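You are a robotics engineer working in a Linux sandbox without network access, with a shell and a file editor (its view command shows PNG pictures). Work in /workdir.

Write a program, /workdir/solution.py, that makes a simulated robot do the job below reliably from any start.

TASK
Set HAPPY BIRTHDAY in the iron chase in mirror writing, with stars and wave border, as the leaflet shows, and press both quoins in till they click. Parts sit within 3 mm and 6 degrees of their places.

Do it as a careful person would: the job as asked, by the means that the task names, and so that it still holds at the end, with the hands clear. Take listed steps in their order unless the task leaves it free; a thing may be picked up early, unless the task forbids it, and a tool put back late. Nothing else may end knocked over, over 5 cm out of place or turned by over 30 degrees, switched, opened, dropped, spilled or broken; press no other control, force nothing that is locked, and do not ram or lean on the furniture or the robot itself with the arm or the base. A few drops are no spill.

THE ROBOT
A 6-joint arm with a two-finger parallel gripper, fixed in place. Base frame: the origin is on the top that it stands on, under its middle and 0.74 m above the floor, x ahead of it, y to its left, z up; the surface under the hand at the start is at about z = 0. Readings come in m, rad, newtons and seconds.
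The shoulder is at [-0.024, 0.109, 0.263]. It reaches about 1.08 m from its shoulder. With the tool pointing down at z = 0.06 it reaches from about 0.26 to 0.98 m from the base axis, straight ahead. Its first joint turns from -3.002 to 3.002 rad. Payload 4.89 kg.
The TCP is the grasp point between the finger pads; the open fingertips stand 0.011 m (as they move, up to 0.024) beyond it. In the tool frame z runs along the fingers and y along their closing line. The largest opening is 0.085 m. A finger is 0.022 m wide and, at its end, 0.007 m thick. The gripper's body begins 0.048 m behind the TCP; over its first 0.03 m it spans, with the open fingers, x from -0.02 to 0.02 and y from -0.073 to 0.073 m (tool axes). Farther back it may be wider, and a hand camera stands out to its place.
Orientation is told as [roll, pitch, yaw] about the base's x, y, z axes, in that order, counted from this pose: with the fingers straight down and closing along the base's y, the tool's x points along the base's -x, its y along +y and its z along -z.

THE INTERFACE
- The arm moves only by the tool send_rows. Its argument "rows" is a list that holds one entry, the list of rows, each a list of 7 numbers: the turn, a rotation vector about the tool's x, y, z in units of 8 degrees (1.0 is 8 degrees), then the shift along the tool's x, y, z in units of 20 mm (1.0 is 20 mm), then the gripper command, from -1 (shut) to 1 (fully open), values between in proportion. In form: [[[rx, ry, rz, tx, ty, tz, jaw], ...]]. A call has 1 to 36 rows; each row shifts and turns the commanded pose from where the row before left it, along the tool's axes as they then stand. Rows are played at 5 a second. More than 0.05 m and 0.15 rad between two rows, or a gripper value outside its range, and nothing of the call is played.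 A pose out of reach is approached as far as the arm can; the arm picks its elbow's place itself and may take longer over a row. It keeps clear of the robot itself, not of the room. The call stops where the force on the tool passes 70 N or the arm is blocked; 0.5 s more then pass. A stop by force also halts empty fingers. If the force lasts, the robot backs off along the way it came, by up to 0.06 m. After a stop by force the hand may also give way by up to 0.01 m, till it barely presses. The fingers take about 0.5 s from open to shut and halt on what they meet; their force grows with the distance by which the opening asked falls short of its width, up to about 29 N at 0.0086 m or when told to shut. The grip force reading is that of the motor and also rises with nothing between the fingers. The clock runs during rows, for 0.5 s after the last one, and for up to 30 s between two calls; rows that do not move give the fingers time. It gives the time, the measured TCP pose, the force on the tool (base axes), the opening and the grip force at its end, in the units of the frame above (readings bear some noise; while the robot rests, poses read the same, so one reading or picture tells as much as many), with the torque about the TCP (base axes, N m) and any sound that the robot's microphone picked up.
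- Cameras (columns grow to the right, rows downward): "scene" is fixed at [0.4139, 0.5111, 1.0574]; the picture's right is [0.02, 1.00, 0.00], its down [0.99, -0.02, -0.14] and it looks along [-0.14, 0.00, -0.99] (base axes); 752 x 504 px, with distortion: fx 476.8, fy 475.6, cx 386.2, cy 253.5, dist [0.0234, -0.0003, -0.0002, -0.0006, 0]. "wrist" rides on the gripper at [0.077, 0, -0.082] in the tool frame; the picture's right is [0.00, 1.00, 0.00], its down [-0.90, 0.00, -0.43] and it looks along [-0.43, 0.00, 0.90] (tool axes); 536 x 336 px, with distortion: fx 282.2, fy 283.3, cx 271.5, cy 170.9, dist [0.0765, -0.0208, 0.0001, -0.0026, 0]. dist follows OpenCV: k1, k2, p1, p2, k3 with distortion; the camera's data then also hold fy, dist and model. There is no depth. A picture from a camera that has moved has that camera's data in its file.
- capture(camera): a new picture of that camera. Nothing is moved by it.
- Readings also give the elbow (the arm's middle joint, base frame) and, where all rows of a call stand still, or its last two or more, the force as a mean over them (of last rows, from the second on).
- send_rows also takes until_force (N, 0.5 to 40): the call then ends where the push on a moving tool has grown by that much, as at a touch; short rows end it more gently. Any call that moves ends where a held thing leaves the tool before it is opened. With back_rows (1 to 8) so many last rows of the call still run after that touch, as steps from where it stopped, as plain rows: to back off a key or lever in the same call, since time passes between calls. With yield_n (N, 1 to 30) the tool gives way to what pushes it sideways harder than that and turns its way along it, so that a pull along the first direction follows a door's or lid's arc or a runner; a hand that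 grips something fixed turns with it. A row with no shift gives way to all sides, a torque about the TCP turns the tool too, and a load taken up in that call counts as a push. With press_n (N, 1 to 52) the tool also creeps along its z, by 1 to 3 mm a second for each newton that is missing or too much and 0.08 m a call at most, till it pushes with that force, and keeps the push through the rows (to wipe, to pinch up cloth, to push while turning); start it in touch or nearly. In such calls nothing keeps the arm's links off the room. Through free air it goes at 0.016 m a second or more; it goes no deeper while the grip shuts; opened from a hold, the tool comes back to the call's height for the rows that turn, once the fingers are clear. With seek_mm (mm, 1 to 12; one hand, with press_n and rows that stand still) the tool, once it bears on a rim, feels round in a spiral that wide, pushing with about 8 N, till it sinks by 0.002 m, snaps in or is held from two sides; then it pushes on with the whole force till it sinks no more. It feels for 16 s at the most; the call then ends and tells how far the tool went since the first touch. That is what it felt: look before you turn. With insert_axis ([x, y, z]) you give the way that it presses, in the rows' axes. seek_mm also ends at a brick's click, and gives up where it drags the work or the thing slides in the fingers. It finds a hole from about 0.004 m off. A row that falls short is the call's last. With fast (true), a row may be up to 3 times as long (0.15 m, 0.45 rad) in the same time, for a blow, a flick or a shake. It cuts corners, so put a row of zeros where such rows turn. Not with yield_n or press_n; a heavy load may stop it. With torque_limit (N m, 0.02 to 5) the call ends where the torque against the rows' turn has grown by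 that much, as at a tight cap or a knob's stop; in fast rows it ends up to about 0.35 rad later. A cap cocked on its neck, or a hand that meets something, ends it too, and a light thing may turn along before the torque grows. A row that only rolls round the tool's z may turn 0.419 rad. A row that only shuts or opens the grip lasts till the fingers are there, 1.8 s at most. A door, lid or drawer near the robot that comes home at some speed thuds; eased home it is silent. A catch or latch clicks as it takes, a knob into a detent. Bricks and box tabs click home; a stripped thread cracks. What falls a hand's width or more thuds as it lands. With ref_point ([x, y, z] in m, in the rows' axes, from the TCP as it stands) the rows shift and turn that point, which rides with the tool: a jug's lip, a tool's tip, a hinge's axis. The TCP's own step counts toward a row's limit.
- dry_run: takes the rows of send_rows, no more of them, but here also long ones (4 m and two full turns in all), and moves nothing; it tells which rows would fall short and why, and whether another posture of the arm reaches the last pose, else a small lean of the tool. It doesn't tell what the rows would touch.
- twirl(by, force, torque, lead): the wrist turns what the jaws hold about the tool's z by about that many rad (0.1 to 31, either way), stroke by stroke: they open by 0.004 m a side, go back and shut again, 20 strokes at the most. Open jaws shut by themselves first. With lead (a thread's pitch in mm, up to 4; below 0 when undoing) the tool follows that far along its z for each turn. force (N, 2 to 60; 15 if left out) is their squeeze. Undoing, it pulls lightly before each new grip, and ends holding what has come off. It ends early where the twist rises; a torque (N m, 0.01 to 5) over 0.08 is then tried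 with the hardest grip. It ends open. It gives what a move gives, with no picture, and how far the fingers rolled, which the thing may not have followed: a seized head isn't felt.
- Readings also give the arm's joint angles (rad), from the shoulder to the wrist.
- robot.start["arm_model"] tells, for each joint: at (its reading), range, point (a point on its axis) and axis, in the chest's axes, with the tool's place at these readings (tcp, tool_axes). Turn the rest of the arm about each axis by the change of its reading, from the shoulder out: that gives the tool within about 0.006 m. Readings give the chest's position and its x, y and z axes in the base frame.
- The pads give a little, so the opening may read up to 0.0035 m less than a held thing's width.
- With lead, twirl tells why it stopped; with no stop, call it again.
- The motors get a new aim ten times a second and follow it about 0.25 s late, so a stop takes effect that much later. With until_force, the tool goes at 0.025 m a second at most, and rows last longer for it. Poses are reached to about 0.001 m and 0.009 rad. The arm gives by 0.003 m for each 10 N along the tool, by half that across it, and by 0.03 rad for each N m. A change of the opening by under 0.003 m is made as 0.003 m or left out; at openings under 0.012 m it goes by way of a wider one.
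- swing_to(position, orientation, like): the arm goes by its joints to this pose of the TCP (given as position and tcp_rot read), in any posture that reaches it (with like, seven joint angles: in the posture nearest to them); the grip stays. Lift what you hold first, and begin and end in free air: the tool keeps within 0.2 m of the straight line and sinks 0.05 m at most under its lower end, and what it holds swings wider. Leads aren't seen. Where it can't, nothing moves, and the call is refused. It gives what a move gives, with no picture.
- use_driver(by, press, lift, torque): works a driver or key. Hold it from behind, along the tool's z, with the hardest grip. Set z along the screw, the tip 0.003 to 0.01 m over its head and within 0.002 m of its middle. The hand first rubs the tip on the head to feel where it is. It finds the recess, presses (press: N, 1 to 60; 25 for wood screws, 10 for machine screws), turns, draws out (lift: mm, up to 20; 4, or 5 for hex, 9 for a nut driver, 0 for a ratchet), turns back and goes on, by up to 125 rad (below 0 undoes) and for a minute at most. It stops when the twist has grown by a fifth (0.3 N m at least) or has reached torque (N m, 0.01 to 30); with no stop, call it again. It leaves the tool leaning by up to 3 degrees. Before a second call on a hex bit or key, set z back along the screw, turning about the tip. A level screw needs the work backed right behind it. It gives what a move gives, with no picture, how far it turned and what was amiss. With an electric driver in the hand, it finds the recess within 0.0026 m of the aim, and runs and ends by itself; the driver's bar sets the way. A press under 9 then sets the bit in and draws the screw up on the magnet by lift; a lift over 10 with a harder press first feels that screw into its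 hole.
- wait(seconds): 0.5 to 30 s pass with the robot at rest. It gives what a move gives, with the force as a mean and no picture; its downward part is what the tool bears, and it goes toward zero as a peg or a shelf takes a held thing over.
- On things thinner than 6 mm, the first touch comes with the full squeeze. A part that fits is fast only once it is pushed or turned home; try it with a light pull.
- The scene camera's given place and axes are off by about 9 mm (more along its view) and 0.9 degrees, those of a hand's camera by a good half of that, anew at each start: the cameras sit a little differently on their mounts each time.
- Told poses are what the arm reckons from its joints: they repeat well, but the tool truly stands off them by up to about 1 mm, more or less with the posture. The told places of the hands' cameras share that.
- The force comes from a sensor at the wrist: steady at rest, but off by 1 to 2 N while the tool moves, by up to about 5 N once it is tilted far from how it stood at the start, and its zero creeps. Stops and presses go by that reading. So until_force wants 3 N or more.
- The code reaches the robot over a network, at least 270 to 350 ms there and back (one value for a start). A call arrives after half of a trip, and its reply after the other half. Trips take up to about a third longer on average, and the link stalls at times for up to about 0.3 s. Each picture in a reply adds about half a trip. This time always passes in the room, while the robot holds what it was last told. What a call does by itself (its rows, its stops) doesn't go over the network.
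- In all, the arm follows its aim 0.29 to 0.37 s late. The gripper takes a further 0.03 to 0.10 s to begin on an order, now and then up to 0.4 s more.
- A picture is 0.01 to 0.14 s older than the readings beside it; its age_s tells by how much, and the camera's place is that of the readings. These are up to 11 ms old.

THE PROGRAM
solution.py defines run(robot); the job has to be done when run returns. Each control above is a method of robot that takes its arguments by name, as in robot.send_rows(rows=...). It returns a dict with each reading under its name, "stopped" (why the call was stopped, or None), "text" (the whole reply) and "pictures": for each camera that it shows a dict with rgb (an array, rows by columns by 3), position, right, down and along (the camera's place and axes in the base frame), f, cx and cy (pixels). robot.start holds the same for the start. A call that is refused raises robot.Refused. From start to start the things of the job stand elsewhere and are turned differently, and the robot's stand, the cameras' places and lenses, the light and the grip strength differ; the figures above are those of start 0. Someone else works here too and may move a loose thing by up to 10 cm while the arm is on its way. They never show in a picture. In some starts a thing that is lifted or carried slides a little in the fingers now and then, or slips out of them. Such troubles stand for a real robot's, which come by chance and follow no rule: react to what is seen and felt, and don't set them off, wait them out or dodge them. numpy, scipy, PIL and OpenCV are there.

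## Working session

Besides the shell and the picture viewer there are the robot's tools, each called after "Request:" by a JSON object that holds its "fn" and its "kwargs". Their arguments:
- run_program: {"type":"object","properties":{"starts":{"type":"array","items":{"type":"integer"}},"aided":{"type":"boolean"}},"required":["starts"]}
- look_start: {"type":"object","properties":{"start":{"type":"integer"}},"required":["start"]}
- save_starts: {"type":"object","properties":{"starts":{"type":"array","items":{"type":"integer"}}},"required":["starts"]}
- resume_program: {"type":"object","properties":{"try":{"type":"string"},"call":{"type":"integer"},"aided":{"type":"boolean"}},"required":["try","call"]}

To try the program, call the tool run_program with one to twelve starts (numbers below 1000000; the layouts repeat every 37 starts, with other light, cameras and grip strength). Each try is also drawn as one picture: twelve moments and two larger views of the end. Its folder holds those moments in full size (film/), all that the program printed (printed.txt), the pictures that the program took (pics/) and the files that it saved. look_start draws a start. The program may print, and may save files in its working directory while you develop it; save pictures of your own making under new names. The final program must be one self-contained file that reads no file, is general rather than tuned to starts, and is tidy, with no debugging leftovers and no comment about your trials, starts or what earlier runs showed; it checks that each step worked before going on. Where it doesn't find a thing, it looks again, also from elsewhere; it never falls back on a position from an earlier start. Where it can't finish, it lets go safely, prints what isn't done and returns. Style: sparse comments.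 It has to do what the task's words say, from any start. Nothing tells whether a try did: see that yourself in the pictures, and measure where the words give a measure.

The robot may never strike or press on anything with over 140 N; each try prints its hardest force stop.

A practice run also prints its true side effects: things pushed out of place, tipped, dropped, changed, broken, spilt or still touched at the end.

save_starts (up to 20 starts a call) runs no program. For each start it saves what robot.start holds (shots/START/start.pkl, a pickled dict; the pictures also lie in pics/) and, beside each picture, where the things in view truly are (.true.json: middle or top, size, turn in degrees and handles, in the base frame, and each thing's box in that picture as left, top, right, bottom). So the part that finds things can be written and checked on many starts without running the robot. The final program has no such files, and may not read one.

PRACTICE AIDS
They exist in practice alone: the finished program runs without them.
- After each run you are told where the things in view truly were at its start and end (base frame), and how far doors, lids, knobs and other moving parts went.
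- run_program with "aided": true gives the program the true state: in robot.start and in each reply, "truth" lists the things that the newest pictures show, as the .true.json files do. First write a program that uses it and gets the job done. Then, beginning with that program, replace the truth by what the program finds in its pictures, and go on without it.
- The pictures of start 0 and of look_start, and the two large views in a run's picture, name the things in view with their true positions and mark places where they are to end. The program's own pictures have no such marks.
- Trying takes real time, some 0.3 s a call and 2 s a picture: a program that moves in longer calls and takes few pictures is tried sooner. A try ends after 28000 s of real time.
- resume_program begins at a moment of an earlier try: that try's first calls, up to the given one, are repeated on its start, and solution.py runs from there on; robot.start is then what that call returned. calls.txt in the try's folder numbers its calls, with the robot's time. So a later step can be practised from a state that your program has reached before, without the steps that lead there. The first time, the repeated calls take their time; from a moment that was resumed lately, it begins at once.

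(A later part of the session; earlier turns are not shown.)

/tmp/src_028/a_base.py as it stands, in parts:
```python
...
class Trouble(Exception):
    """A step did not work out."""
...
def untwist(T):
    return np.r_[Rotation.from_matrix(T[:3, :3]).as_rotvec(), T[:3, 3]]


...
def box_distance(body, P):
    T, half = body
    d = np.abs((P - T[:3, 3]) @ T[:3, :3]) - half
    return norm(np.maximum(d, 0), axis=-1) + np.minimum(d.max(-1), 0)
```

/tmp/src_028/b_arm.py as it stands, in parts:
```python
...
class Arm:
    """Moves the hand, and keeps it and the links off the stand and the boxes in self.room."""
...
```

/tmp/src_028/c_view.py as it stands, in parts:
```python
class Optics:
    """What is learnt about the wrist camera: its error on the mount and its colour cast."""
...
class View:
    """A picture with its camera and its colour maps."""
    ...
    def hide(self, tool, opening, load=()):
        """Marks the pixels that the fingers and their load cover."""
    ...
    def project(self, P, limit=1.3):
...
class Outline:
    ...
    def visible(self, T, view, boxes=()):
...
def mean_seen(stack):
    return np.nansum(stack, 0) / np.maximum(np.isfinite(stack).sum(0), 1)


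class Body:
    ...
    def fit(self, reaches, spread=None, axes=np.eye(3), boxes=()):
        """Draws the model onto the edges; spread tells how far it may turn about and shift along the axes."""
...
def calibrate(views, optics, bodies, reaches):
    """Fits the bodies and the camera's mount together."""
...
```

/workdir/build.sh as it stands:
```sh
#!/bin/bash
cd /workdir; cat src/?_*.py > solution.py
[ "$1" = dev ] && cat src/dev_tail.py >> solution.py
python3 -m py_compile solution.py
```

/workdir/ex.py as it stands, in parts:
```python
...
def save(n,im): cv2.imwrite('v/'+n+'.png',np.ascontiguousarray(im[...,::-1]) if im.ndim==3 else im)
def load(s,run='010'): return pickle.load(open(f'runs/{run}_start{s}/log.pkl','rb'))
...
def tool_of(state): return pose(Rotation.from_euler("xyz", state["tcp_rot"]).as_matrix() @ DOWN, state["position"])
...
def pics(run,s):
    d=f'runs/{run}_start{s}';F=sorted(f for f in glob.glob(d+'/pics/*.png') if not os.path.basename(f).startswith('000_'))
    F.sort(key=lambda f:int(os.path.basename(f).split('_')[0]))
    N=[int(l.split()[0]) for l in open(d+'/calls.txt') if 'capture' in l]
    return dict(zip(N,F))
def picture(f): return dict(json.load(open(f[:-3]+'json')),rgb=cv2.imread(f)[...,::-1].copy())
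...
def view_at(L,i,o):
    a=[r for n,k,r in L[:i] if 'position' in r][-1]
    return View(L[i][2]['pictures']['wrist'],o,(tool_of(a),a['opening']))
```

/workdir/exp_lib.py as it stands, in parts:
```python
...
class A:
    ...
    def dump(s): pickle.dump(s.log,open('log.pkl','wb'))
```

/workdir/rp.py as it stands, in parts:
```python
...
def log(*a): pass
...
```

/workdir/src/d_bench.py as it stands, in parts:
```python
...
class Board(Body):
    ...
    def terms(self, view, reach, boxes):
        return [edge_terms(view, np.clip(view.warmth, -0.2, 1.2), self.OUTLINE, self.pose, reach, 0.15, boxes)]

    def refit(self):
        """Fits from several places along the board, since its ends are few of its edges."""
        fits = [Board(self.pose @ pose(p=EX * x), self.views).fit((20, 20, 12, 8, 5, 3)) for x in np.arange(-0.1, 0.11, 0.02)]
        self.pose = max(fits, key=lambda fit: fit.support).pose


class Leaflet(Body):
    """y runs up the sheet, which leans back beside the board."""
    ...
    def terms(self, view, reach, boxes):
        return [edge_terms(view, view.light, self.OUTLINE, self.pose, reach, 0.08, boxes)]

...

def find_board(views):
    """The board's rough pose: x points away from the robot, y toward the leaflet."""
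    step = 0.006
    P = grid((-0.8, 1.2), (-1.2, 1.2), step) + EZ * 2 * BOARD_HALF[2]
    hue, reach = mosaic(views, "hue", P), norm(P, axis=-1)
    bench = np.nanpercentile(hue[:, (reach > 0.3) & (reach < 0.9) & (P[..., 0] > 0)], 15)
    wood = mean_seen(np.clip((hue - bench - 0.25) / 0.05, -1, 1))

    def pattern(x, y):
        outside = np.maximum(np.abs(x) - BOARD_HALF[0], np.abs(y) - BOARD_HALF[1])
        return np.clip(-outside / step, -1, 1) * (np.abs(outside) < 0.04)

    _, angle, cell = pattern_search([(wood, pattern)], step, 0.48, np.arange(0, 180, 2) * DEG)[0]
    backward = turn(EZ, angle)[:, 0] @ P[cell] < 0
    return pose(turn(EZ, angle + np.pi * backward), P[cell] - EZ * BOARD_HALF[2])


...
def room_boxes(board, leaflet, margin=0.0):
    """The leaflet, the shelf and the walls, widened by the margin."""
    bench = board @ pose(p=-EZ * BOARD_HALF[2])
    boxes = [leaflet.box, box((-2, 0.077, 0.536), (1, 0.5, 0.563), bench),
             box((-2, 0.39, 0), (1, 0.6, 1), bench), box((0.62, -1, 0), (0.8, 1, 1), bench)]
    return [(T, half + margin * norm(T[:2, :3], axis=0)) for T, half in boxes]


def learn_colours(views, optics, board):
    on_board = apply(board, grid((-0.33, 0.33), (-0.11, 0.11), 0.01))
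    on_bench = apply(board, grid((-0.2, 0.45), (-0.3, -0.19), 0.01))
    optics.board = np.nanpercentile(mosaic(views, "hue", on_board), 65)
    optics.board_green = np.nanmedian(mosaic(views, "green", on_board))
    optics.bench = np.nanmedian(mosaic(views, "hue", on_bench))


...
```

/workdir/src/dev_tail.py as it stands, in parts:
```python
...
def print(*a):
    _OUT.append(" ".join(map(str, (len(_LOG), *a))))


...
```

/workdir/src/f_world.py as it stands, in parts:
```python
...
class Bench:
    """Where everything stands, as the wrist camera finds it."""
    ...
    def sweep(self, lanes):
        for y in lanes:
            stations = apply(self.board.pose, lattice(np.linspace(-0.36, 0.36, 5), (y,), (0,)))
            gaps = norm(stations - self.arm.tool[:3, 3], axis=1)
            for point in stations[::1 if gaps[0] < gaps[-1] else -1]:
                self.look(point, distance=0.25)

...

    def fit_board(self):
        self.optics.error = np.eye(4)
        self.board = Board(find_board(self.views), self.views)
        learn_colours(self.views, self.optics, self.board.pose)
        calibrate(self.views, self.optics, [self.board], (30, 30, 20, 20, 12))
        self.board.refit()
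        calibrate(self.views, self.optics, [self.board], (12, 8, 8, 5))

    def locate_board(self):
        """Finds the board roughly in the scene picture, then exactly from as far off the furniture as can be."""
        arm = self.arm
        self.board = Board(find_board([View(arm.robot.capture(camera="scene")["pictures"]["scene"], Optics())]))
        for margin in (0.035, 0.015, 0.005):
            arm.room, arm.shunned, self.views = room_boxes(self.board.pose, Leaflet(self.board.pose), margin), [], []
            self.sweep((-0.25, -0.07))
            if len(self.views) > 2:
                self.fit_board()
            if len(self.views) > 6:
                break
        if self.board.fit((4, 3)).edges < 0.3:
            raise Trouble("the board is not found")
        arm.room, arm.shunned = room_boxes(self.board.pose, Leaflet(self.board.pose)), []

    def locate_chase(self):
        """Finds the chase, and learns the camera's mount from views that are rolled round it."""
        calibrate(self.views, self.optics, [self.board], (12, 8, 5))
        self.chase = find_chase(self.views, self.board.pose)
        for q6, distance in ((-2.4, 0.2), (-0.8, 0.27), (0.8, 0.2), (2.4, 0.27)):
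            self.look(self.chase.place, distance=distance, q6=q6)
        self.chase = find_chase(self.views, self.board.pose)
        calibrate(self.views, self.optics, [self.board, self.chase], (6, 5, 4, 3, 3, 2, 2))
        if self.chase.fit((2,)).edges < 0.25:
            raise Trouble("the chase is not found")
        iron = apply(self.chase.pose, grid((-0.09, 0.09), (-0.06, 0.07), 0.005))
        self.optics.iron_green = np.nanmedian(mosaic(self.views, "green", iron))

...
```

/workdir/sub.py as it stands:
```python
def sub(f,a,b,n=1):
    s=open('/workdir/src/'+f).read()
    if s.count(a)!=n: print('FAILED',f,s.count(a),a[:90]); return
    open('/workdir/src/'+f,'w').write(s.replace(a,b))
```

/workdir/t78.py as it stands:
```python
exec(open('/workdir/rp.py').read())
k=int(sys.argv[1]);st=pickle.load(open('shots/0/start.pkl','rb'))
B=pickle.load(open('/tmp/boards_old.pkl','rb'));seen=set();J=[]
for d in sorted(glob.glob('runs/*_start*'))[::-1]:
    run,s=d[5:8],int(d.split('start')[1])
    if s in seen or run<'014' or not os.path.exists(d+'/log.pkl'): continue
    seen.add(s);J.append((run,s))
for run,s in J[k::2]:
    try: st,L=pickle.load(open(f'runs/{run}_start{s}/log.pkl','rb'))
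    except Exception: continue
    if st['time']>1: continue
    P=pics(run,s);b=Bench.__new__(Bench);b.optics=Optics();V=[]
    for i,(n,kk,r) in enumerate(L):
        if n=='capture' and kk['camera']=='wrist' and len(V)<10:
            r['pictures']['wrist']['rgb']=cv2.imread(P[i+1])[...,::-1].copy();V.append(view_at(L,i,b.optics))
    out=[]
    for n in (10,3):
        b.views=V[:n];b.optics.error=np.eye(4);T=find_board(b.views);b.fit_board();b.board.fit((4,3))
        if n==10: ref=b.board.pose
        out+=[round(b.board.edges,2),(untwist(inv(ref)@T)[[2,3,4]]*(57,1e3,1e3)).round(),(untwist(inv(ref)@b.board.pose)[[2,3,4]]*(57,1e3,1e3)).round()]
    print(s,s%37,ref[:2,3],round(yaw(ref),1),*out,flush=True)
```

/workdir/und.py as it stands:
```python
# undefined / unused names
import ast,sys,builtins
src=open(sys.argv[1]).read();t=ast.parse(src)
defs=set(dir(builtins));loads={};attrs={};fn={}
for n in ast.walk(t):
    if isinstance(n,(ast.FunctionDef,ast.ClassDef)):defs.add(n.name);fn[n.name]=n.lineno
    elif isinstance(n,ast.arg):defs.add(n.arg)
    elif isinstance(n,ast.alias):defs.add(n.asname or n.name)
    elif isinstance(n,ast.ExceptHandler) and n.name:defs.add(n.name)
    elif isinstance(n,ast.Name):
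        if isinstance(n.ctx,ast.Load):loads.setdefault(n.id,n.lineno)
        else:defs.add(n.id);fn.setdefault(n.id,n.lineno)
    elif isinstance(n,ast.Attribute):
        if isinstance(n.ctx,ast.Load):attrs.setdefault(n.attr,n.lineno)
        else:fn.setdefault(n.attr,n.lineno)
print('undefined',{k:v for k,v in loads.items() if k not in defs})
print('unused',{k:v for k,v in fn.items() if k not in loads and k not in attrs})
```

```bash
cd /workdir; export OMP_NUM_THREADS=1; python3 - <<'E'
from sub import sub
sub('d_bench.py','''def find_board(views):''','''def find_board(views, near=None):''')
sub('d_bench.py','''    wood = mean_seen(np.clip((hue - bench - 0.25) / 0.05, -1, 1))
''','''    wood = mean_seen(np.clip((hue - bench - 0.25) / 0.05, -1, 1))
    if near:
        wood *= box_distance(near, P) < 0.15
''')
s=open('src/f_world.py').read()
a=s.index('    def fit_board(self):');b=s.index('    def locate_chase(self):')
s=s[:a]+'''    def locate_board(self):
        """Finds the board roughly in the scene picture, then exactly from as far off the furniture as can be."""
        arm = self.arm
        self.board = Board(find_board([View(arm.robot.capture(camera="scene")["pictures"]["scene"], Optics())]))
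        for margin in (0.035, 0.02, 0.008):
            arm.room, arm.shunned, self.views = room_boxes(self.board.pose, Leaflet(self.board.pose), margin), [], []
            self.sweep((-0.25, -0.07))
            if len(self.views) > 6:
                break
        if not self.views or not self.fit_board():
            raise Trouble("the board is not found")
        arm.room, arm.shunned = room_boxes(self.board.pose, Leaflet(self.board.pose)), []

    def fit_board(self):
        self.optics.error = np.eye(4)
        self.board = Board(find_board(self.views, self.board.box), self.views)
        learn_colours(self.views, self.optics, self.board.pose)
        calibrate(self.views, self.optics, [self.board], (30, 30, 20, 20, 12))
        self.board.refit()
        calibrate(self.views, self.optics, [self.board], (12, 8, 8, 5))
        return self.board.fit((4, 3)).edges > 0.3

'''+s[b:]
open('src/f_world.py','w').write(s)
E
python3 - <<'E'
s=open('/workdir/t78.py').read()
s=s.replace("for n in (10,3):","for n in (10,7):").replace("b.views=V[:n];b.optics.error=np.eye(4);T=find_board(b.views);b.fit_board();b.board.fit((4,3))","b.views=V[:n];b.optics.error=np.eye(4);b.board=Board(find_board([View(picture(P[1]),Optics())]));T=b.board.pose;b.fit_board()")
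s=s.replace("    print(s,s%37","    if out[0]<.5 or np.abs(out[5]).max()>6 or np.abs(out[1]).max()>30: print(s,s%37")
open('/workdir/t78.py','w').write(s)
E
(timeout 560 python3 t78.py 0 > /tmp/a0 2>&1 &  timeout 560 python3 t78.py 1 > /tmp/a1 2>&1; wait); cat /tmp/a0 /tmp/a1 | sort -k2n | tr -s ' ' | sed 's/\[ *-\?0\. *-\?0\. *-\?0\.\]//'
```

```text
1111 1 [0.212 0.578] 45.1 0.8 [-1. 47. 1.]  0.82 [-1. 47. 1.] [-0. 1. 0.]
1112 2 [ 0.261 -0.511] -89.9 0.49 [ -0. -1. -29.]  0.29 [ -0. -1. -29.] [ 0. 0. -8.]
372 2 [ 0.26 -0.51] -89.9 0.43 [-0. 6. 2.]  0.42 [-0. 6. 2.] [-0. -0. 2.]
339 6 [ 0.31 -0.559] -89.8 0.45 [-0. 5. -6.]  0.5 [-0. 5. -6.] [-0. -5. -3.]
6 6 [ 0.311 -0.561] -90.0 0.48 [ -0. -27. 11.]  0.61 [ -0. -27. 11.] [0. 0. 0.]
9 9 [0.142 0.58 ] 44.9 0.79 [ 1. 57. 14.]  0.81 [ 1. 57. 14.] [-0. -0. 0.]
132 21 [ 0.311 -0.561] -89.9 0.47 [-0. 3. -1.]  0.58 [-0. 3. -1.] [0. 1. 2.]
391 21 [ 0.311 -0.56 ] -89.8 0.46 [ -0. -21. -19.]  0.54 [ -0. -21. -19.] [ 0. 2. -2.]
1065 29 [0.212 0.578] 45.2 0.71 [ -1. -12. 44.]  0.67 [ -1. -12. 44.] [-0. 1. 0.]
403 33 [ 0.615 -0.178] -45.1 0.72 [ 1. 32. -13.]  0.76 [ 1. 32. -13.] [-0. 0. 0.]
36 36 [0.178 0.614] 45.0 0.77 [ -1. -19. 32.]  0.81 [ -1. -19. 32.] [-0. 1. 0.]
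```

```bash
cd /workdir; export OMP_NUM_THREADS=1; cat > t79.py <<'E'
exec(open('/workdir/rp.py').read())
run,s=sys.argv[1],int(sys.argv[2])
st,L=pickle.load(open(f'runs/{run}_start{s}/log.pkl','rb'))
P=pics(run,s);b=Bench.__new__(Bench);b.optics=Optics();V=[]
for i,(n,kk,r) in enumerate(L):
    if n=='capture' and kk['camera']=='wrist' and len(V)<10:
        r['pictures']['wrist']['rgb']=cv2.imread(P[i+1])[...,::-1].copy();V.append(view_at(L,i,b.optics))
b.views=V;b.board=Board(find_board([View(picture(P[1]),Optics())]));b.fit_board();print(b.board.edges,untwist(b.optics.error),b.optics.bench,b.optics.board)
ims=[]
for v in V:
    o,w,J=b.board.terms(v,3,())[0];X,_,_=b.board.OUTLINE.visible(b.board.pose,v)
    im=v.rgb.copy()
    for u,ww in zip(v.project(X),w): cv2.circle(im,tuple(u.round().astype(int)),1,(int(255*(1-ww)),int(255*ww),0),-1)
    ims.append(im);print(len(w),w.mean().round(2),np.median(o).round(2),np.std(o).round(2))
ims+=[0*im]*2
save('m',np.vstack([np.hstack(ims[i:i+3]) for i in range(0,12,3)]))
E
python3 t79.py 036 372
```

```text
0.43465178712594915 [ 0.014  0.005 -0.01   0.006  0.007 -0.002] -0.0673879 0.41353175
23 0.63 -0.27 1.0
39 0.64 -0.17 1.18
22 0.02 0.26 2.35
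40 0.21 -0.7 1.77
22 0.12 0.53 1.59
58 0.31 -0.26 2.38
63 0.52 -0.04 1.43
56 0.39 -0.35 1.61
66 0.56 0.39 1.56
50 0.61 0.29 1.38
```

View /workdir/v/m.png

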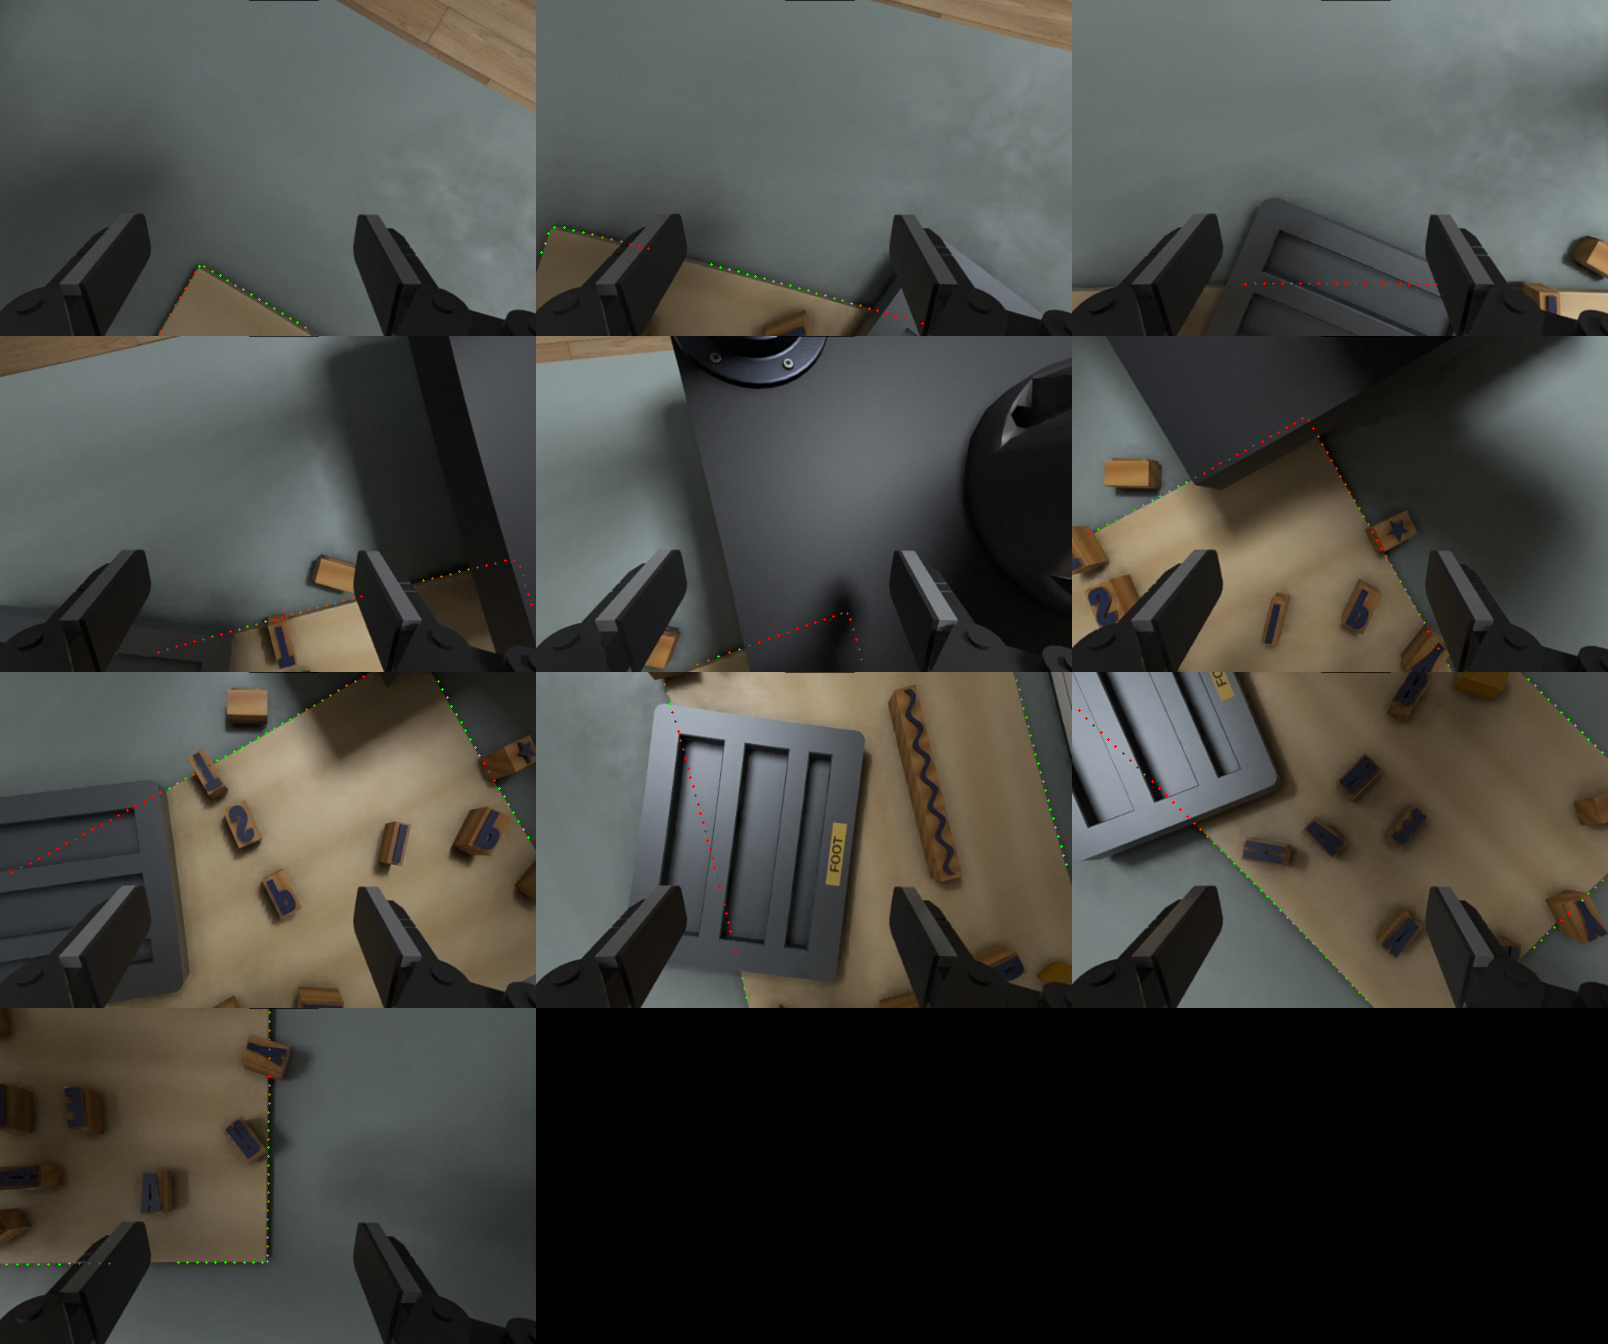

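```bash
cd /workdir; export OMP_NUM_THREADS=1; python3 - <<'E'
from sub import sub
sub('f_world.py','return self.board.fit((4, 3)).edges > 0.3','return self.board.fit((4, 3), boxes=Arm.STAND).edges > 0.22')
E
cat > t80.py <<'E'
exec(open('/workdir/rp.py').read())
R=[]
tried={int(d.split('start')[1]) for d in glob.glob('runs/*_start*') if d[5:8]>='019'}
for d in sorted(glob.glob('shots/*')):
    s=int(d.split('/')[1]);st=pickle.load(open(d+'/start.pkl','rb'));v=View(st['pictures']['wrist'],Optics())
    f=v.free.copy();v.hide(tool_of(st),st['opening']);fing=cv2.erode((f>0)*(v.free==0).astype(np.uint8),np.ones((31,31)))>0
    g=v.rgb.astype(np.float32).mean(-1);res=g-cv2.GaussianBlur(g,(0,0),1.5)
    gr=np.hypot(*np.gradient(cv2.GaussianBlur(g,(0,0),.5)));gr2=np.hypot(*np.gradient(cv2.GaussianBlur(g,(0,0),2)))
    edge=(gr2>np.percentile(gr2,99))
    sharp=np.median(cv2.dilate(gr,np.ones((5,5)))[edge]/gr2[edge])
    m=v.rgb[fing].astype(float);m=m[m.mean(1)>np.percentile(m.mean(1),50)].mean(0)
    R.append((s,s%37,s in tried,np.log(m[0]/m[2]),np.log(m[1])-np.log(m[0]*m[2])/2,np.median(g),np.percentile(g,99),np.median(np.abs(res))*1.48,sharp))
R=np.array(R);np.set_printoptions(precision=2)
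for k,n in enumerate('hue green median p99 noise sharp'.split(),3):
    o=np.argsort(R[:,k]);print(n,np.percentile(R[:,k],(5,50,95)),'low',[(int(r[0]),int(r[1]),round(float(r[k]),2)) for r in R[o[:4]]],'high',[(int(r[0]),int(r[1]),round(float(r[k]),2)) for r in R[o[-4:]]])
pickle.dump(R,open('/tmp/cams.pkl','wb'))
E
python3 t80.py
```

```text
hue [-0.05  0.08  0.36] low [(1026, 27, -0.16), (1033, 34, -0.15), (1054, 18, -0.13), (1022, 23, -0.1)] high [(1072, 36, 0.39), (1009, 10, 0.41), (1040, 4, 0.42), (31, 31, 0.44)]
green [0.   0.03 0.06] low [(1049, 13, -0.01), (1044, 8, -0.01), (1051, 15, -0.0), (1108, 35, -0.0)] high [(1042, 6, 0.07), (1000, 1, 0.07), (1072, 36, 0.07), (1100, 27, 0.08)]
median [ 69.97  87.33 109.53] low [(1019, 20, 60.0), (1095, 22, 62.0), (1033, 34, 66.0), (1001, 2, 67.33)] high [(1084, 11, 118.0), (12, 12, 119.33), (1010, 11, 125.0), (2, 2, 125.0)]
p99 [112.3  143.67 181.3 ] low [(1019, 20, 91.0), (1001, 2, 100.67), (1087, 14, 102.33), (1043, 7, 103.02)] high [(18, 18, 196.67), (1081, 8, 208.67), (1054, 18, 221.0), (2, 2, 238.67)]
noise [0.86 1.44 2.37] low [(1016, 17, 0.7), (1101, 28, 0.76), (1049, 13, 0.8), (1099, 26, 0.81)] high [(1110, 0, 2.62), (4, 4, 2.64), (1082, 9, 2.7), (2, 2, 2.77)]
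sharp [2.2  2.72 3.37] low [(1067, 31, 2.02), (1013, 14, 2.05), (1111, 1, 2.14), (28, 28, 2.14)] high [(1006, 7, 3.43), (1077, 4, 3.46), (1086, 13, 3.47), (20, 20, 3.59)]
```

```bash
cd /workdir; ./build.sh dev; python3 und.py solution.py; rm -rf /tmp/src_037; cp -r src /tmp/src_037; df -h /workdir /tmp | tail -2
```

```text
undefined {}
unused {'lettering': 435, '__getattr__': 2161, '_': 363}
/dev/vda        252G  8.9G   73G  11% /
/dev/vda        252G  8.9G   73G  11% /
```

Request:
{"fn": "run_program", "kwargs": {"starts": [1065,1033,1072,1019,1110,1067,1054], "aided": true}}

```text
start 1065: the program ran to its end; ended at 789 s after 481 calls; force stops 0; side effects: none; picture: runs/037_start1065/film.png
truly, at the start (base frame, m): iron chase middle [0.313, 0.51, 0.017], turned 138.0 degrees; star block middle [-0.014, 0.431, 0.021], turned 5.0 degrees; letter h block middle [0.089, 0.52, 0.021], turned -118.0 degrees; letter a block middle [0.522, 0.751, 0.021], turned 109.0 degrees; letter p block middle [0.22, 0.315, 0.012], turned 71.0 degrees; letter p block middle [0.11, 0.449, 0.021], turned 42.0 degrees; letter y block middle [0.317, 0.815, 0.021], turned -120.0 degrees; star block middle [0.449, 0.781, 0.021], turned -9.0 degrees; letter b block middle [0.23, 0.78, 0.021], turned 63.0 degrees; letter i block middle [-0.042, 0.339, 0.021], turned -64.0 degrees; letter r block middle [0.44, 0.849, 0.021], turned 105.0 degrees; letter t block middle [0.092, 0.263, 0.021], turned -149.0 degrees; letter h block middle [0.408, 0.598, 0.021], turned -75.0 degrees; letter d block middle [0.083, 0.348, 0.021], turned -78.0 degrees; letter a block middle [0.416, 0.687, 0.021], turned 89.0 degrees; letter y block middle [-0.033, 0.476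, 0.021], turned 132.0 degrees
truly, at the end (base frame, m): iron chase middle [0.313, 0.51, 0.017], turned 138.0 degrees; star block middle [-0.014, 0.431, 0.021], turned 5.0 degrees; letter h block middle [0.089, 0.52, 0.021], turned -118.0 degrees; letter a block middle [0.522, 0.751, 0.021], turned 109.0 degrees; letter p block middle [0.22, 0.315, 0.012], turned 71.0 degrees; letter p block middle [0.11, 0.449, 0.021], turned 42.0 degrees; letter y block middle [0.317, 0.815, 0.021], turned -120.0 degrees; star block middle [0.449, 0.781, 0.021], turned -9.0 degrees; letter b block middle [0.23, 0.78, 0.021], turned 63.0 degrees; letter i block middle [-0.042, 0.339, 0.021], turned -64.0 degrees; letter r block middle [0.44, 0.849, 0.021], turned 105.0 degrees; letter t block middle [0.092, 0.263, 0.021], turned -149.0 degrees; letter h block middle [0.408, 0.598, 0.021], turned -75.0 degrees; letter d block middle [0.083, 0.348, 0.021], turned -78.0 degrees; letter a block middle [0.416, 0.687, 0.021], turned 89.0 degrees; letter y block middle [-0.033, 0.476, 0.021], turned 132.0 degrees
12 troubles; 481 Not done: the quoin of line 2 is not pressed in. 481 time 789.3 cpu 118 calls 481 pictures 240

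start 1033: the program ran to its end; ended at 1272 s after 468 calls; force stops 0; side effects: none; picture: runs/037_start1033/film.png
truly, at the start (base frame, m): iron chase middle [0.239, -0.601, 0.019], turned 90.0 degrees; star block middle [0.389, -0.309, 0.021], turned 1.0 degrees; letter h block middle [0.453, -0.358, 0.021], turned 35.0 degrees; letter a block middle [0.236, -0.846, 0.021], turned 128.0 degrees; letter p block middle [0.132, -0.311, 0.012], turned -9.0 degrees; letter p block middle [0.311, -0.349, 0.021], turned -175.0 degrees; letter y block middle [0.323, -0.841, 0.021], turned -57.0 degrees; star block middle [0.382, -0.885, 0.021], turned -62.0 degrees; letter b block middle [0.358, -0.456, 0.021], turned -10.0 degrees; letter i block middle [0.092, -0.523, 0.012], turned -13.0 degrees; letter r block middle [0.435, -0.838, 0.021], turned -81.0 degrees; letter t block middle [0.278, -0.227, 0.021], turned 31.0 degrees; letter h block middle [0.225, -0.725, 0.021], turned -90.0 degrees; letter d block middle [0.232, -0.248, 0.021], turned -40.0 degrees; letter a block middle [0.221, -0.942, 0.017], turned 164.0 degrees; letter y block middle [0.354, -0.241, 0.021], turned 79.0 degrees
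truly, at the end (base frame, m): iron chase middle [0.239, -0.601, 0.019], turned 90.0 degrees; star block middle [0.389, -0.309, 0.021], turned 1.0 degrees; letter h block middle [0.453, -0.358, 0.021], turned 35.0 degrees; letter a block middle [0.236, -0.846, 0.021], turned 128.0 degrees; letter p block middle [0.132, -0.311, 0.012], turned -9.0 degrees; letter p block middle [0.311, -0.349, 0.021], turned -175.0 degrees; letter y block middle [0.323, -0.841, 0.021], turned -57.0 degrees; star block middle [0.382, -0.885, 0.021], turned -62.0 degrees; letter b block middle [0.358, -0.456, 0.021], turned -10.0 degrees; letter i block middle [0.092, -0.523, 0.012], turned -13.0 degrees; letter r block middle [0.435, -0.838, 0.021], turned -81.0 degrees; letter t block middle [0.278, -0.227, 0.021], turned 31.0 degrees; letter h block middle [0.225, -0.725, 0.021], turned -90.0 degrees; letter d block middle [0.232, -0.248, 0.021], turned -40.0 degrees; letter a block middle [0.221, -0.942, 0.017], turned 164.0 degrees; letter y block middle [0.354, -0.241, 0.021], turned 79.0 degrees
12 troubles; 468 Not done: the quoin of line 2 is not pressed in. 468 time 1271.2 cpu 112 calls 468 pictures 204

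start 1072: the program ran to its end; ended at 814 s after 459 calls; force stops 0; side effects: none; picture: runs/037_start1072/film.png
truly, at the start (base frame, m): iron chase middle [0.202, 0.59, 0.019], turned 45.0 degrees; star block middle [-0.086, 0.503, 0.021], turned -173.0 degrees; letter h block middle [0.013, 0.559, 0.021], turned 166.0 degrees; letter a block middle [0.425, 0.732, 0.021], turned 128.0 degrees; letter p block middle [0.164, 0.346, 0.012], turned 64.0 degrees; letter p block middle [0.087, 0.723, 0.021], turned 59.0 degrees; letter y block middle [0.3, 0.863, 0.021], turned 58.0 degrees; star block middle [0.402, 0.773, 0.021], turned -112.0 degrees; letter b block middle [0.205, 0.778, 0.021], turned 88.0 degrees; letter i block middle [0.236, 0.439, 0.006], turned -117.0 degrees; letter r block middle [0.424, 0.871, 0.021], turned -107.0 degrees; letter t block middle [0.009, 0.332, 0.021], turned -13.0 degrees; letter h block middle [0.366, 0.639, 0.021], turned 35.0 degrees; letter d block middle [0.019, 0.278, 0.021], turned 103.0 degrees; letter a block middle [0.502, 0.805, 0.021], turned -42.0 degrees; letter y block middle [-0.104, 0.387, 0.021], turned 128.0 degrees
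truly, at the end (base frame, m): iron chase middle [0.202, 0.59, 0.019], turned 45.0 degrees; star block middle [-0.086, 0.503, 0.021], turned -173.0 degrees; letter h block middle [0.013, 0.559, 0.021], turned 166.0 degrees; letter a block middle [0.425, 0.732, 0.021], turned 128.0 degrees; letter p block middle [0.164, 0.346, 0.012], turned 64.0 degrees; letter p block middle [0.087, 0.723, 0.021], turned 59.0 degrees; letter y block middle [0.3, 0.863, 0.021], turned 58.0 degrees; star block middle [0.402, 0.773, 0.021], turned -112.0 degrees; letter b block middle [0.205, 0.778, 0.021], turned 88.0 degrees; letter i block middle [0.236, 0.439, 0.006], turned -117.0 degrees; letter r block middle [0.424, 0.871, 0.021], turned -107.0 degrees; letter t block middle [0.009, 0.332, 0.021], turned -13.0 degrees; letter h block middle [0.366, 0.639, 0.021], turned 35.0 degrees; letter d block middle [0.019, 0.278, 0.021], turned 103.0 degrees; letter a block middle [0.502, 0.805, 0.021], turned -42.0 degrees; letter y block middle [-0.104, 0.387, 0.021], turned 128.0 degrees
12 troubles; 459 Not done: the quoin of line 2 is not pressed in. 459 time 813.8 cpu 115 calls 459 pictures 226

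start 1019: the program ran to its end; ended at 602 s after 275 calls; force stops 0; side effects: none; picture: runs/037_start1019/film.png
truly, at the start (base frame, m): iron chase middle [0.554, 0.181, 0.017], turned -75.0 degrees; star block middle [0.296, 0.431, 0.021], turned -120.0 degrees; letter h block middle [0.438, 0.436, 0.021], turned 157.0 degrees; letter a block middle [0.793, 0.24, 0.021], turned -159.0 degrees; letter p block middle [0.219, 0.289, 0.021], turned -73.0 degrees; letter p block middle [0.377, 0.43, 0.021], turned 86.0 degrees; letter y block middle [0.943, 0.327, 0.017], turned -111.0 degrees; star block middle [0.812, 0.481, 0.011], turned -93.0 degrees; letter b block middle [0.674, 0.41, 0.021], turned 96.0 degrees; letter i block middle [0.325, 0.259, 0.021], turned 132.0 degrees; letter r block middle [0.916, 0.416, 0.021], turned 44.0 degrees; letter t block middle [0.246, 0.149, 0.016], turned 180.0 degrees; letter h block middle [0.736, 0.169, 0.021], turned 111.0 degrees; letter d block middle [0.21, 0.206, 0.021], turned -104.0 degrees; letter a block middle [0.839, 0.225, 0.021], turned 3.0 degrees; letter y block middle [0.224, 0.394, 0.021], turned -64.0 degrees
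truly, at the end (base frame, m): iron chase middle [0.554, 0.181, 0.017], turned -75.0 degrees; star block middle [0.296, 0.431, 0.021], turned -120.0 degrees; letter h block middle [0.438, 0.436, 0.021], turned 157.0 degrees; letter a block middle [0.793, 0.24, 0.021], turned -159.0 degrees; letter p block middle [0.219, 0.289, 0.021], turned -73.0 degrees; letter p block middle [0.377, 0.43, 0.021], turned 86.0 degrees; letter y block middle [0.943, 0.327, 0.017], turned -111.0 degrees; star block middle [0.812, 0.481, 0.011], turned -93.0 degrees; letter b block middle [0.674, 0.41, 0.021], turned 96.0 degrees; letter i block middle [0.325, 0.259, 0.021], turned 132.0 degrees; letter r block middle [0.916, 0.416, 0.021], turned 44.0 degrees; letter h block middle [0.736, 0.169, 0.021], turned 111.0 degrees; letter a block middle [0.839, 0.225, 0.021], turned 3.0 degrees; letter y block middle [0.224, 0.394, 0.021], turned -64.0 degrees; wave border middle [0.536, 0.387, 0.021], turned 143.0 degrees; spring quoin middle [0.341, 0.362, 0.018], turned -23.0 degrees
12 troubles; 275 Not done: the quoin of line 2 is not pressed in. 275 time 509.1 cpu 397 calls 275 pictures 134

start 1110: the program ran to its end; ended at 703 s after 420 calls; force stops 0; side effects: none; picture: runs/037_start1110/film.png
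truly, at the start (base frame, m): iron chase middle [0.202, 0.59, 0.019], turned 45.0 degrees; star block middle [-0.012, 0.49, 0.021], turned 51.0 degrees; letter h block middle [0.039, 0.525, 0.021], turned 0.0 degrees; letter a block middle [0.377, 0.627, 0.021], turned 85.0 degrees; letter p block middle [0.271, 0.375, 0.012], turned -119.0 degrees; letter p block middle [0.016, 0.589, 0.021], turned -87.0 degrees; letter y block middle [0.333, 0.848, 0.021], turned -55.0 degrees; star block middle [0.433, 0.866, 0.021], turned 174.0 degrees; letter b block middle [0.262, 0.764, 0.021], turned 39.0 degrees; letter i block middle [0.272, 0.439, 0.012], turned 43.0 degrees; letter r block middle [0.295, 0.896, 0.021], turned 112.0 degrees; letter t block middle [0.012, 0.433, 0.021], turned -118.0 degrees; letter h block middle [0.453, 0.764, 0.021], turned 52.0 degrees; letter d block middle [-0.033, 0.34, 0.021], turned 130.0 degrees; letter a block middle [0.378, 0.711, 0.021], turned 82.0 degrees; letter y block middle [-0.098, 0.441, 0.021], turned 176.0 degrees
truly, at the end (base frame, m): iron chase middle [0.202, 0.59, 0.019], turned 45.0 degrees; star block middle [-0.012, 0.49, 0.021], turned 51.0 degrees; letter h block middle [0.039, 0.525, 0.021], turned 0.0 degrees; letter a block middle [0.377, 0.627, 0.021], turned 85.0 degrees; letter p block middle [0.016, 0.589, 0.021], turned -87.0 degrees; letter y block middle [0.333, 0.848, 0.021], turned -55.0 degrees; star block middle [0.433, 0.866, 0.021], turned 174.0 degrees; letter r block middle [0.295, 0.896, 0.021], turned 112.0 degrees; letter t block middle [0.012, 0.433, 0.021], turned -118.0 degrees; letter h block middle [0.453, 0.764, 0.021], turned 52.0 degrees; letter d block middle [-0.033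, 0.34, 0.021], turned 130.0 degrees; letter a block middle [0.378, 0.711, 0.021], turned 82.0 degrees; letter y block middle [-0.098, 0.441, 0.021], turned 176.0 degrees; wave border middle [0.11, 0.682, 0.021], turned 45.0 degrees; spring quoin middle [0.086, 0.49, 0.018], turned -82.0 degrees; spring quoin middle [0.179, 0.852, 0.011], turned 133.0 degrees
12 troubles; 420 Not done: the quoin of line 2 is not pressed in. 420 time 702.5 cpu 107 calls 420 pictures 210

start 1067: the program ran to its end; ended at 702 s after 441 calls; force stops 0; side effects: none; picture: runs/037_start1067/film.png
truly, at the start (base frame, m): iron chase middle [0.233, 0.538, 0.017], turned 139.0 degrees; star block middle [-0.123, 0.406, 0.021], turned 63.0 degrees; letter h block middle [0.176, 0.704, 0.021], turned -62.0 degrees; letter a block middle [0.4, 0.701, 0.021], turned 106.0 degrees; letter p block middle [0.1, 0.393, 0.021], turned -121.0 degrees; letter p block middle [-0.091, 0.576, 0.01], turned -61.0 degrees; letter y block middle [0.315, 0.897, 0.021], turned -123.0 degrees; star block middle [0.302, 0.801, 0.021], turned -68.0 degrees; letter b block middle [0.245, 0.779, 0.021], turned -136.0 degrees; letter i block middle [0.025, 0.279, 0.021], turned -66.0 degrees; letter r block middle [0.413, 0.873, 0.021], turned 10.0 degrees; letter t block middle [-0.013, 0.434, 0.021], turned 51.0 degrees; letter h block middle [0.424, 0.754, 0.021], turned 54.0 degrees; letter d block middle [0.193, 0.335, 0.012], turned 80.0 degrees; letter a block middle [0.485, 0.822, 0.021], turned 87.0 degrees; wave border middle [0.062, 0.669, 0.021], turned -142.0 degrees
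truly, at the end (base frame, m): iron chase middle [0.233, 0.538, 0.017], turned 139.0 degrees; star block middle [-0.123, 0.406, 0.021], turned 63.0 degrees; letter h block middle [0.176, 0.704, 0.021], turned -62.0 degrees; letter a block middle [0.4, 0.701, 0.021], turned 106.0 degrees; letter p block middle [0.1, 0.393, 0.021], turned -121.0 degrees; letter p block middle [-0.091, 0.576, 0.01], turned -61.0 degrees; letter y block middle [0.315, 0.897, 0.021], turned -123.0 degrees; star block middle [0.302, 0.801, 0.021], turned -68.0 degrees; letter b block middle [0.245, 0.779, 0.021], turned -136.0 degrees; letter i block middle [0.025, 0.279, 0.021], turned -66.0 degrees; letter r block middle [0.413, 0.873, 0.021], turned 10.0 degrees; letter t block middle [-0.013, 0.434, 0.021], turned 51.0 degrees; letter h block middle [0.424, 0.754, 0.021], turned 54.0 degrees; letter d block middle [0.193, 0.335, 0.012], turned 80.0 degrees; letter a block middle [0.485, 0.822, 0.021], turned 87.0 degrees; letter y block middle [-0.099, 0.331, 0.01], turned 164.0 degrees
12 troubles; 441 Not done: the quoin of line 2 is not pressed in. 441 time 701.0 cpu 111 calls 441 pictures 225

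start 1054: the program ran to its end; ended at 1296 s after 473 calls; force stops 0; side effects: none; picture: runs/037_start1054/film.png
truly, at the start (base frame, m): iron chase middle [0.186, -0.545, 0.017], turned -84.0 degrees; star block middle [0.419, -0.313, 0.021], turned 87.0 degrees; letter h block middle [0.447, -0.49, 0.021], turned 145.0 degrees; letter a block middle [0.146, -0.714, 0.012], turned 22.0 degrees; letter p block middle [0.27, -0.195, 0.021], turned 167.0 degrees; letter p block middle [0.347, -0.39, 0.021], turned -25.0 degrees; letter y block middle [0.332, -0.832, 0.021], turned 78.0 degrees; star block middle [0.37, -0.884, 0.021], turned 81.0 degrees; letter b block middle [0.402, -0.674, 0.021], turned 72.0 degrees; letter i block middle [0.251, -0.338, 0.021], turned 168.0 degrees; letter r block middle [0.427, -0.814, 0.021], turned 118.0 degrees; letter t block middle [0.157, -0.354, 0.018], turned -121.0 degrees; letter h block middle [0.233, -0.912, 0.021], turned 89.0 degrees; letter d block middle [0.062, -0.255, 0.012], turned -10.0 degrees; letter a block middle [0.216, -0.863, 0.021], turned 147.0 degrees; letter y block middle [0.416, -0.215, 0.021], turned -56.0 degrees
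truly, at the end (base frame, m): iron chase middle [0.186, -0.545, 0.017], turned -84.0 degrees; star block middle [0.419, -0.313, 0.021], turned 87.0 degrees; letter h block middle [0.447, -0.49, 0.021], turned 145.0 degrees; letter a block middle [0.146, -0.714, 0.012], turned 22.0 degrees; letter p block middle [0.347, -0.39, 0.021], turned -25.0 degrees; letter y block middle [0.332, -0.832, 0.021], turned 78.0 degrees; star block middle [0.37, -0.884, 0.021], turned 81.0 degrees; letter b block middle [0.402, -0.674, 0.021], turned 72.0 degrees; letter i block middle [0.251, -0.338, 0.021], turned 168.0 degrees; letter r block middle [0.427, -0.814, 0.021], turned 118.0 degrees; letter t block middle [0.157, -0.354, 0.018], turned -121.0 degrees; letter h block middle [0.233, -0.912, 0.021], turned 89.0 degrees; letter d block middle [0.062, -0.255, 0.012], turned -10.0 degrees; letter a block middle [0.216, -0.863, 0.021], turned 147.0 degrees; letter y block middle [0.416, -0.215, 0.021], turned -56.0 degrees; wave border middle [0.405, -0.56, 0.021], turned -90.0 degrees
12 troubles; 473 Not done: the quoin of line 2 is not pressed in. 473 time 1296.3 cpu 111 calls 473 pictures 203
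```

```bash
cd /workdir; head -24 runs/037_start1065/out.txt | cut -c1-200; for s in 1033 1072 1019 1110 1067 1054; do grep -h "Looking" runs/037_start$s/out.txt | cut -d' ' -f2- | sort | uniq -c; done
```

```text
0 trouble 0.0m
38 EXC Traceback (most recent call last):
  File "solution.py", line 2125, in outer
    out = inner(self, *a, **k)
  File "solution.py", line 2023, in recover
    self.bench.survey()
    ~~~~~~~~~~~~~~~~~^^
  File "solution.py", line 1252, in survey
    self.locate_chase()
    ~~~~~~~~~~~~~~~~~^^
  File "solution.py", line 1228, in locate_chase
    calibrate(self.views, self.optics, [self.board], (12, 8, 5))
    ~~~~~~~~~^^^^^^^^^^^^^^^^^^^^^^^^^^^^^^^^^^^^^^^^^^^^^^^^^^^
  File "solution.py", line 652, in calibrate
    dH, db = normal_equations(terms)
             ~~~~~~~~~~~~~~~~^^^^^^^
  File "solution.py", line 589, in normal_equations
    offset, weight, J = (np.concatenate(column) for column in zip(*terms))
    ^^^^^^^^^^^^^^^^^
ValueError: not enough values to unpack (expected 3, got 0)

38 Looking again: not enough values to unpack (expected 3, got 0)
38 trouble 70.40
80 EXC Traceback (most recent call last):
     12 Looking again: not enough values to unpack (expected 3, got 0)
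     12 Looking again: not enough values to unpack (expected 3, got 0)
      8 Looking again: not enough values to unpack (expected 3, got 0)
      4 Looking again: the board is not found
     12 Looking again: not enough values to unpack (expected 3, got 0)
     12 Looking again: not enough values to unpack (expected 3, got 0)
     12 Looking again: not enough values to unpack (expected 3, got 0)
```

```bash
cd /workdir; export OMP_NUM_THREADS=1; python3 - <<'E'
from sub import sub
sub('f_world.py','''        self.board = Board(find_board(self.views, self.board.box), self.views)
''','''        self.board = Board(find_board(self.views, self.board.box))
        self.board.views = self.views
''')
E
grep -v "^ \|^$" runs/037_start1019/out.txt | head -20 | cut -c1-150;  python3 t79.py 037 1019
```

```text
0 trouble 0.0m
31 EXC Traceback (most recent call last):
ValueError: not enough values to unpack (expected 3, got 0)
31 Looking again: not enough values to unpack (expected 3, got 0)
31 trouble 46.50
65 EXC Traceback (most recent call last):
ValueError: not enough values to unpack (expected 3, got 0)
65 Looking again: not enough values to unpack (expected 3, got 0)
65 trouble 107.10
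76 BACK OUT time: 125.4
position: [0.2367, 0.0399, 0.1487]
tcp_rot: [-0.023, 0.406, -0.421]
force: [0.7, 0.7, -0.9]
moment: [-0.04, 0.13, 0.04]
opening: 0.0853
grip_force: 0.0
joint angles: [-0.506, -0.412, 0.0, 2.649, 1.834, 1.627, -0.079]
elbow: [-0.085, 0.0889, 0.653]
out of reach, approached as far as the arm can: row 12 (row 12: the arm would meet the robot's body; short by 0.012 m and 0.14 rad)
joints a [-0.506, -0.412, 0.0, 2.649, 1.834, 1.627, -0.079]
0.6285681796475305 [ 0.003  0.01  -0.003 -0.     0.003 -0.002] 0.01237013 0.52107716
21 0.71 -0.03 1.17
27 0.62 -0.75 0.49
34 0.24 -0.22 2.15
38 0.7 -0.22 1.17
25 0.75 -0.17 0.63
53 0.77 0.17 1.19
59 0.48 0.32 1.63
51 0.46 -0.06 1.72
49 0.7 -0.18 1.28
53 0.85 0.01 0.42
```

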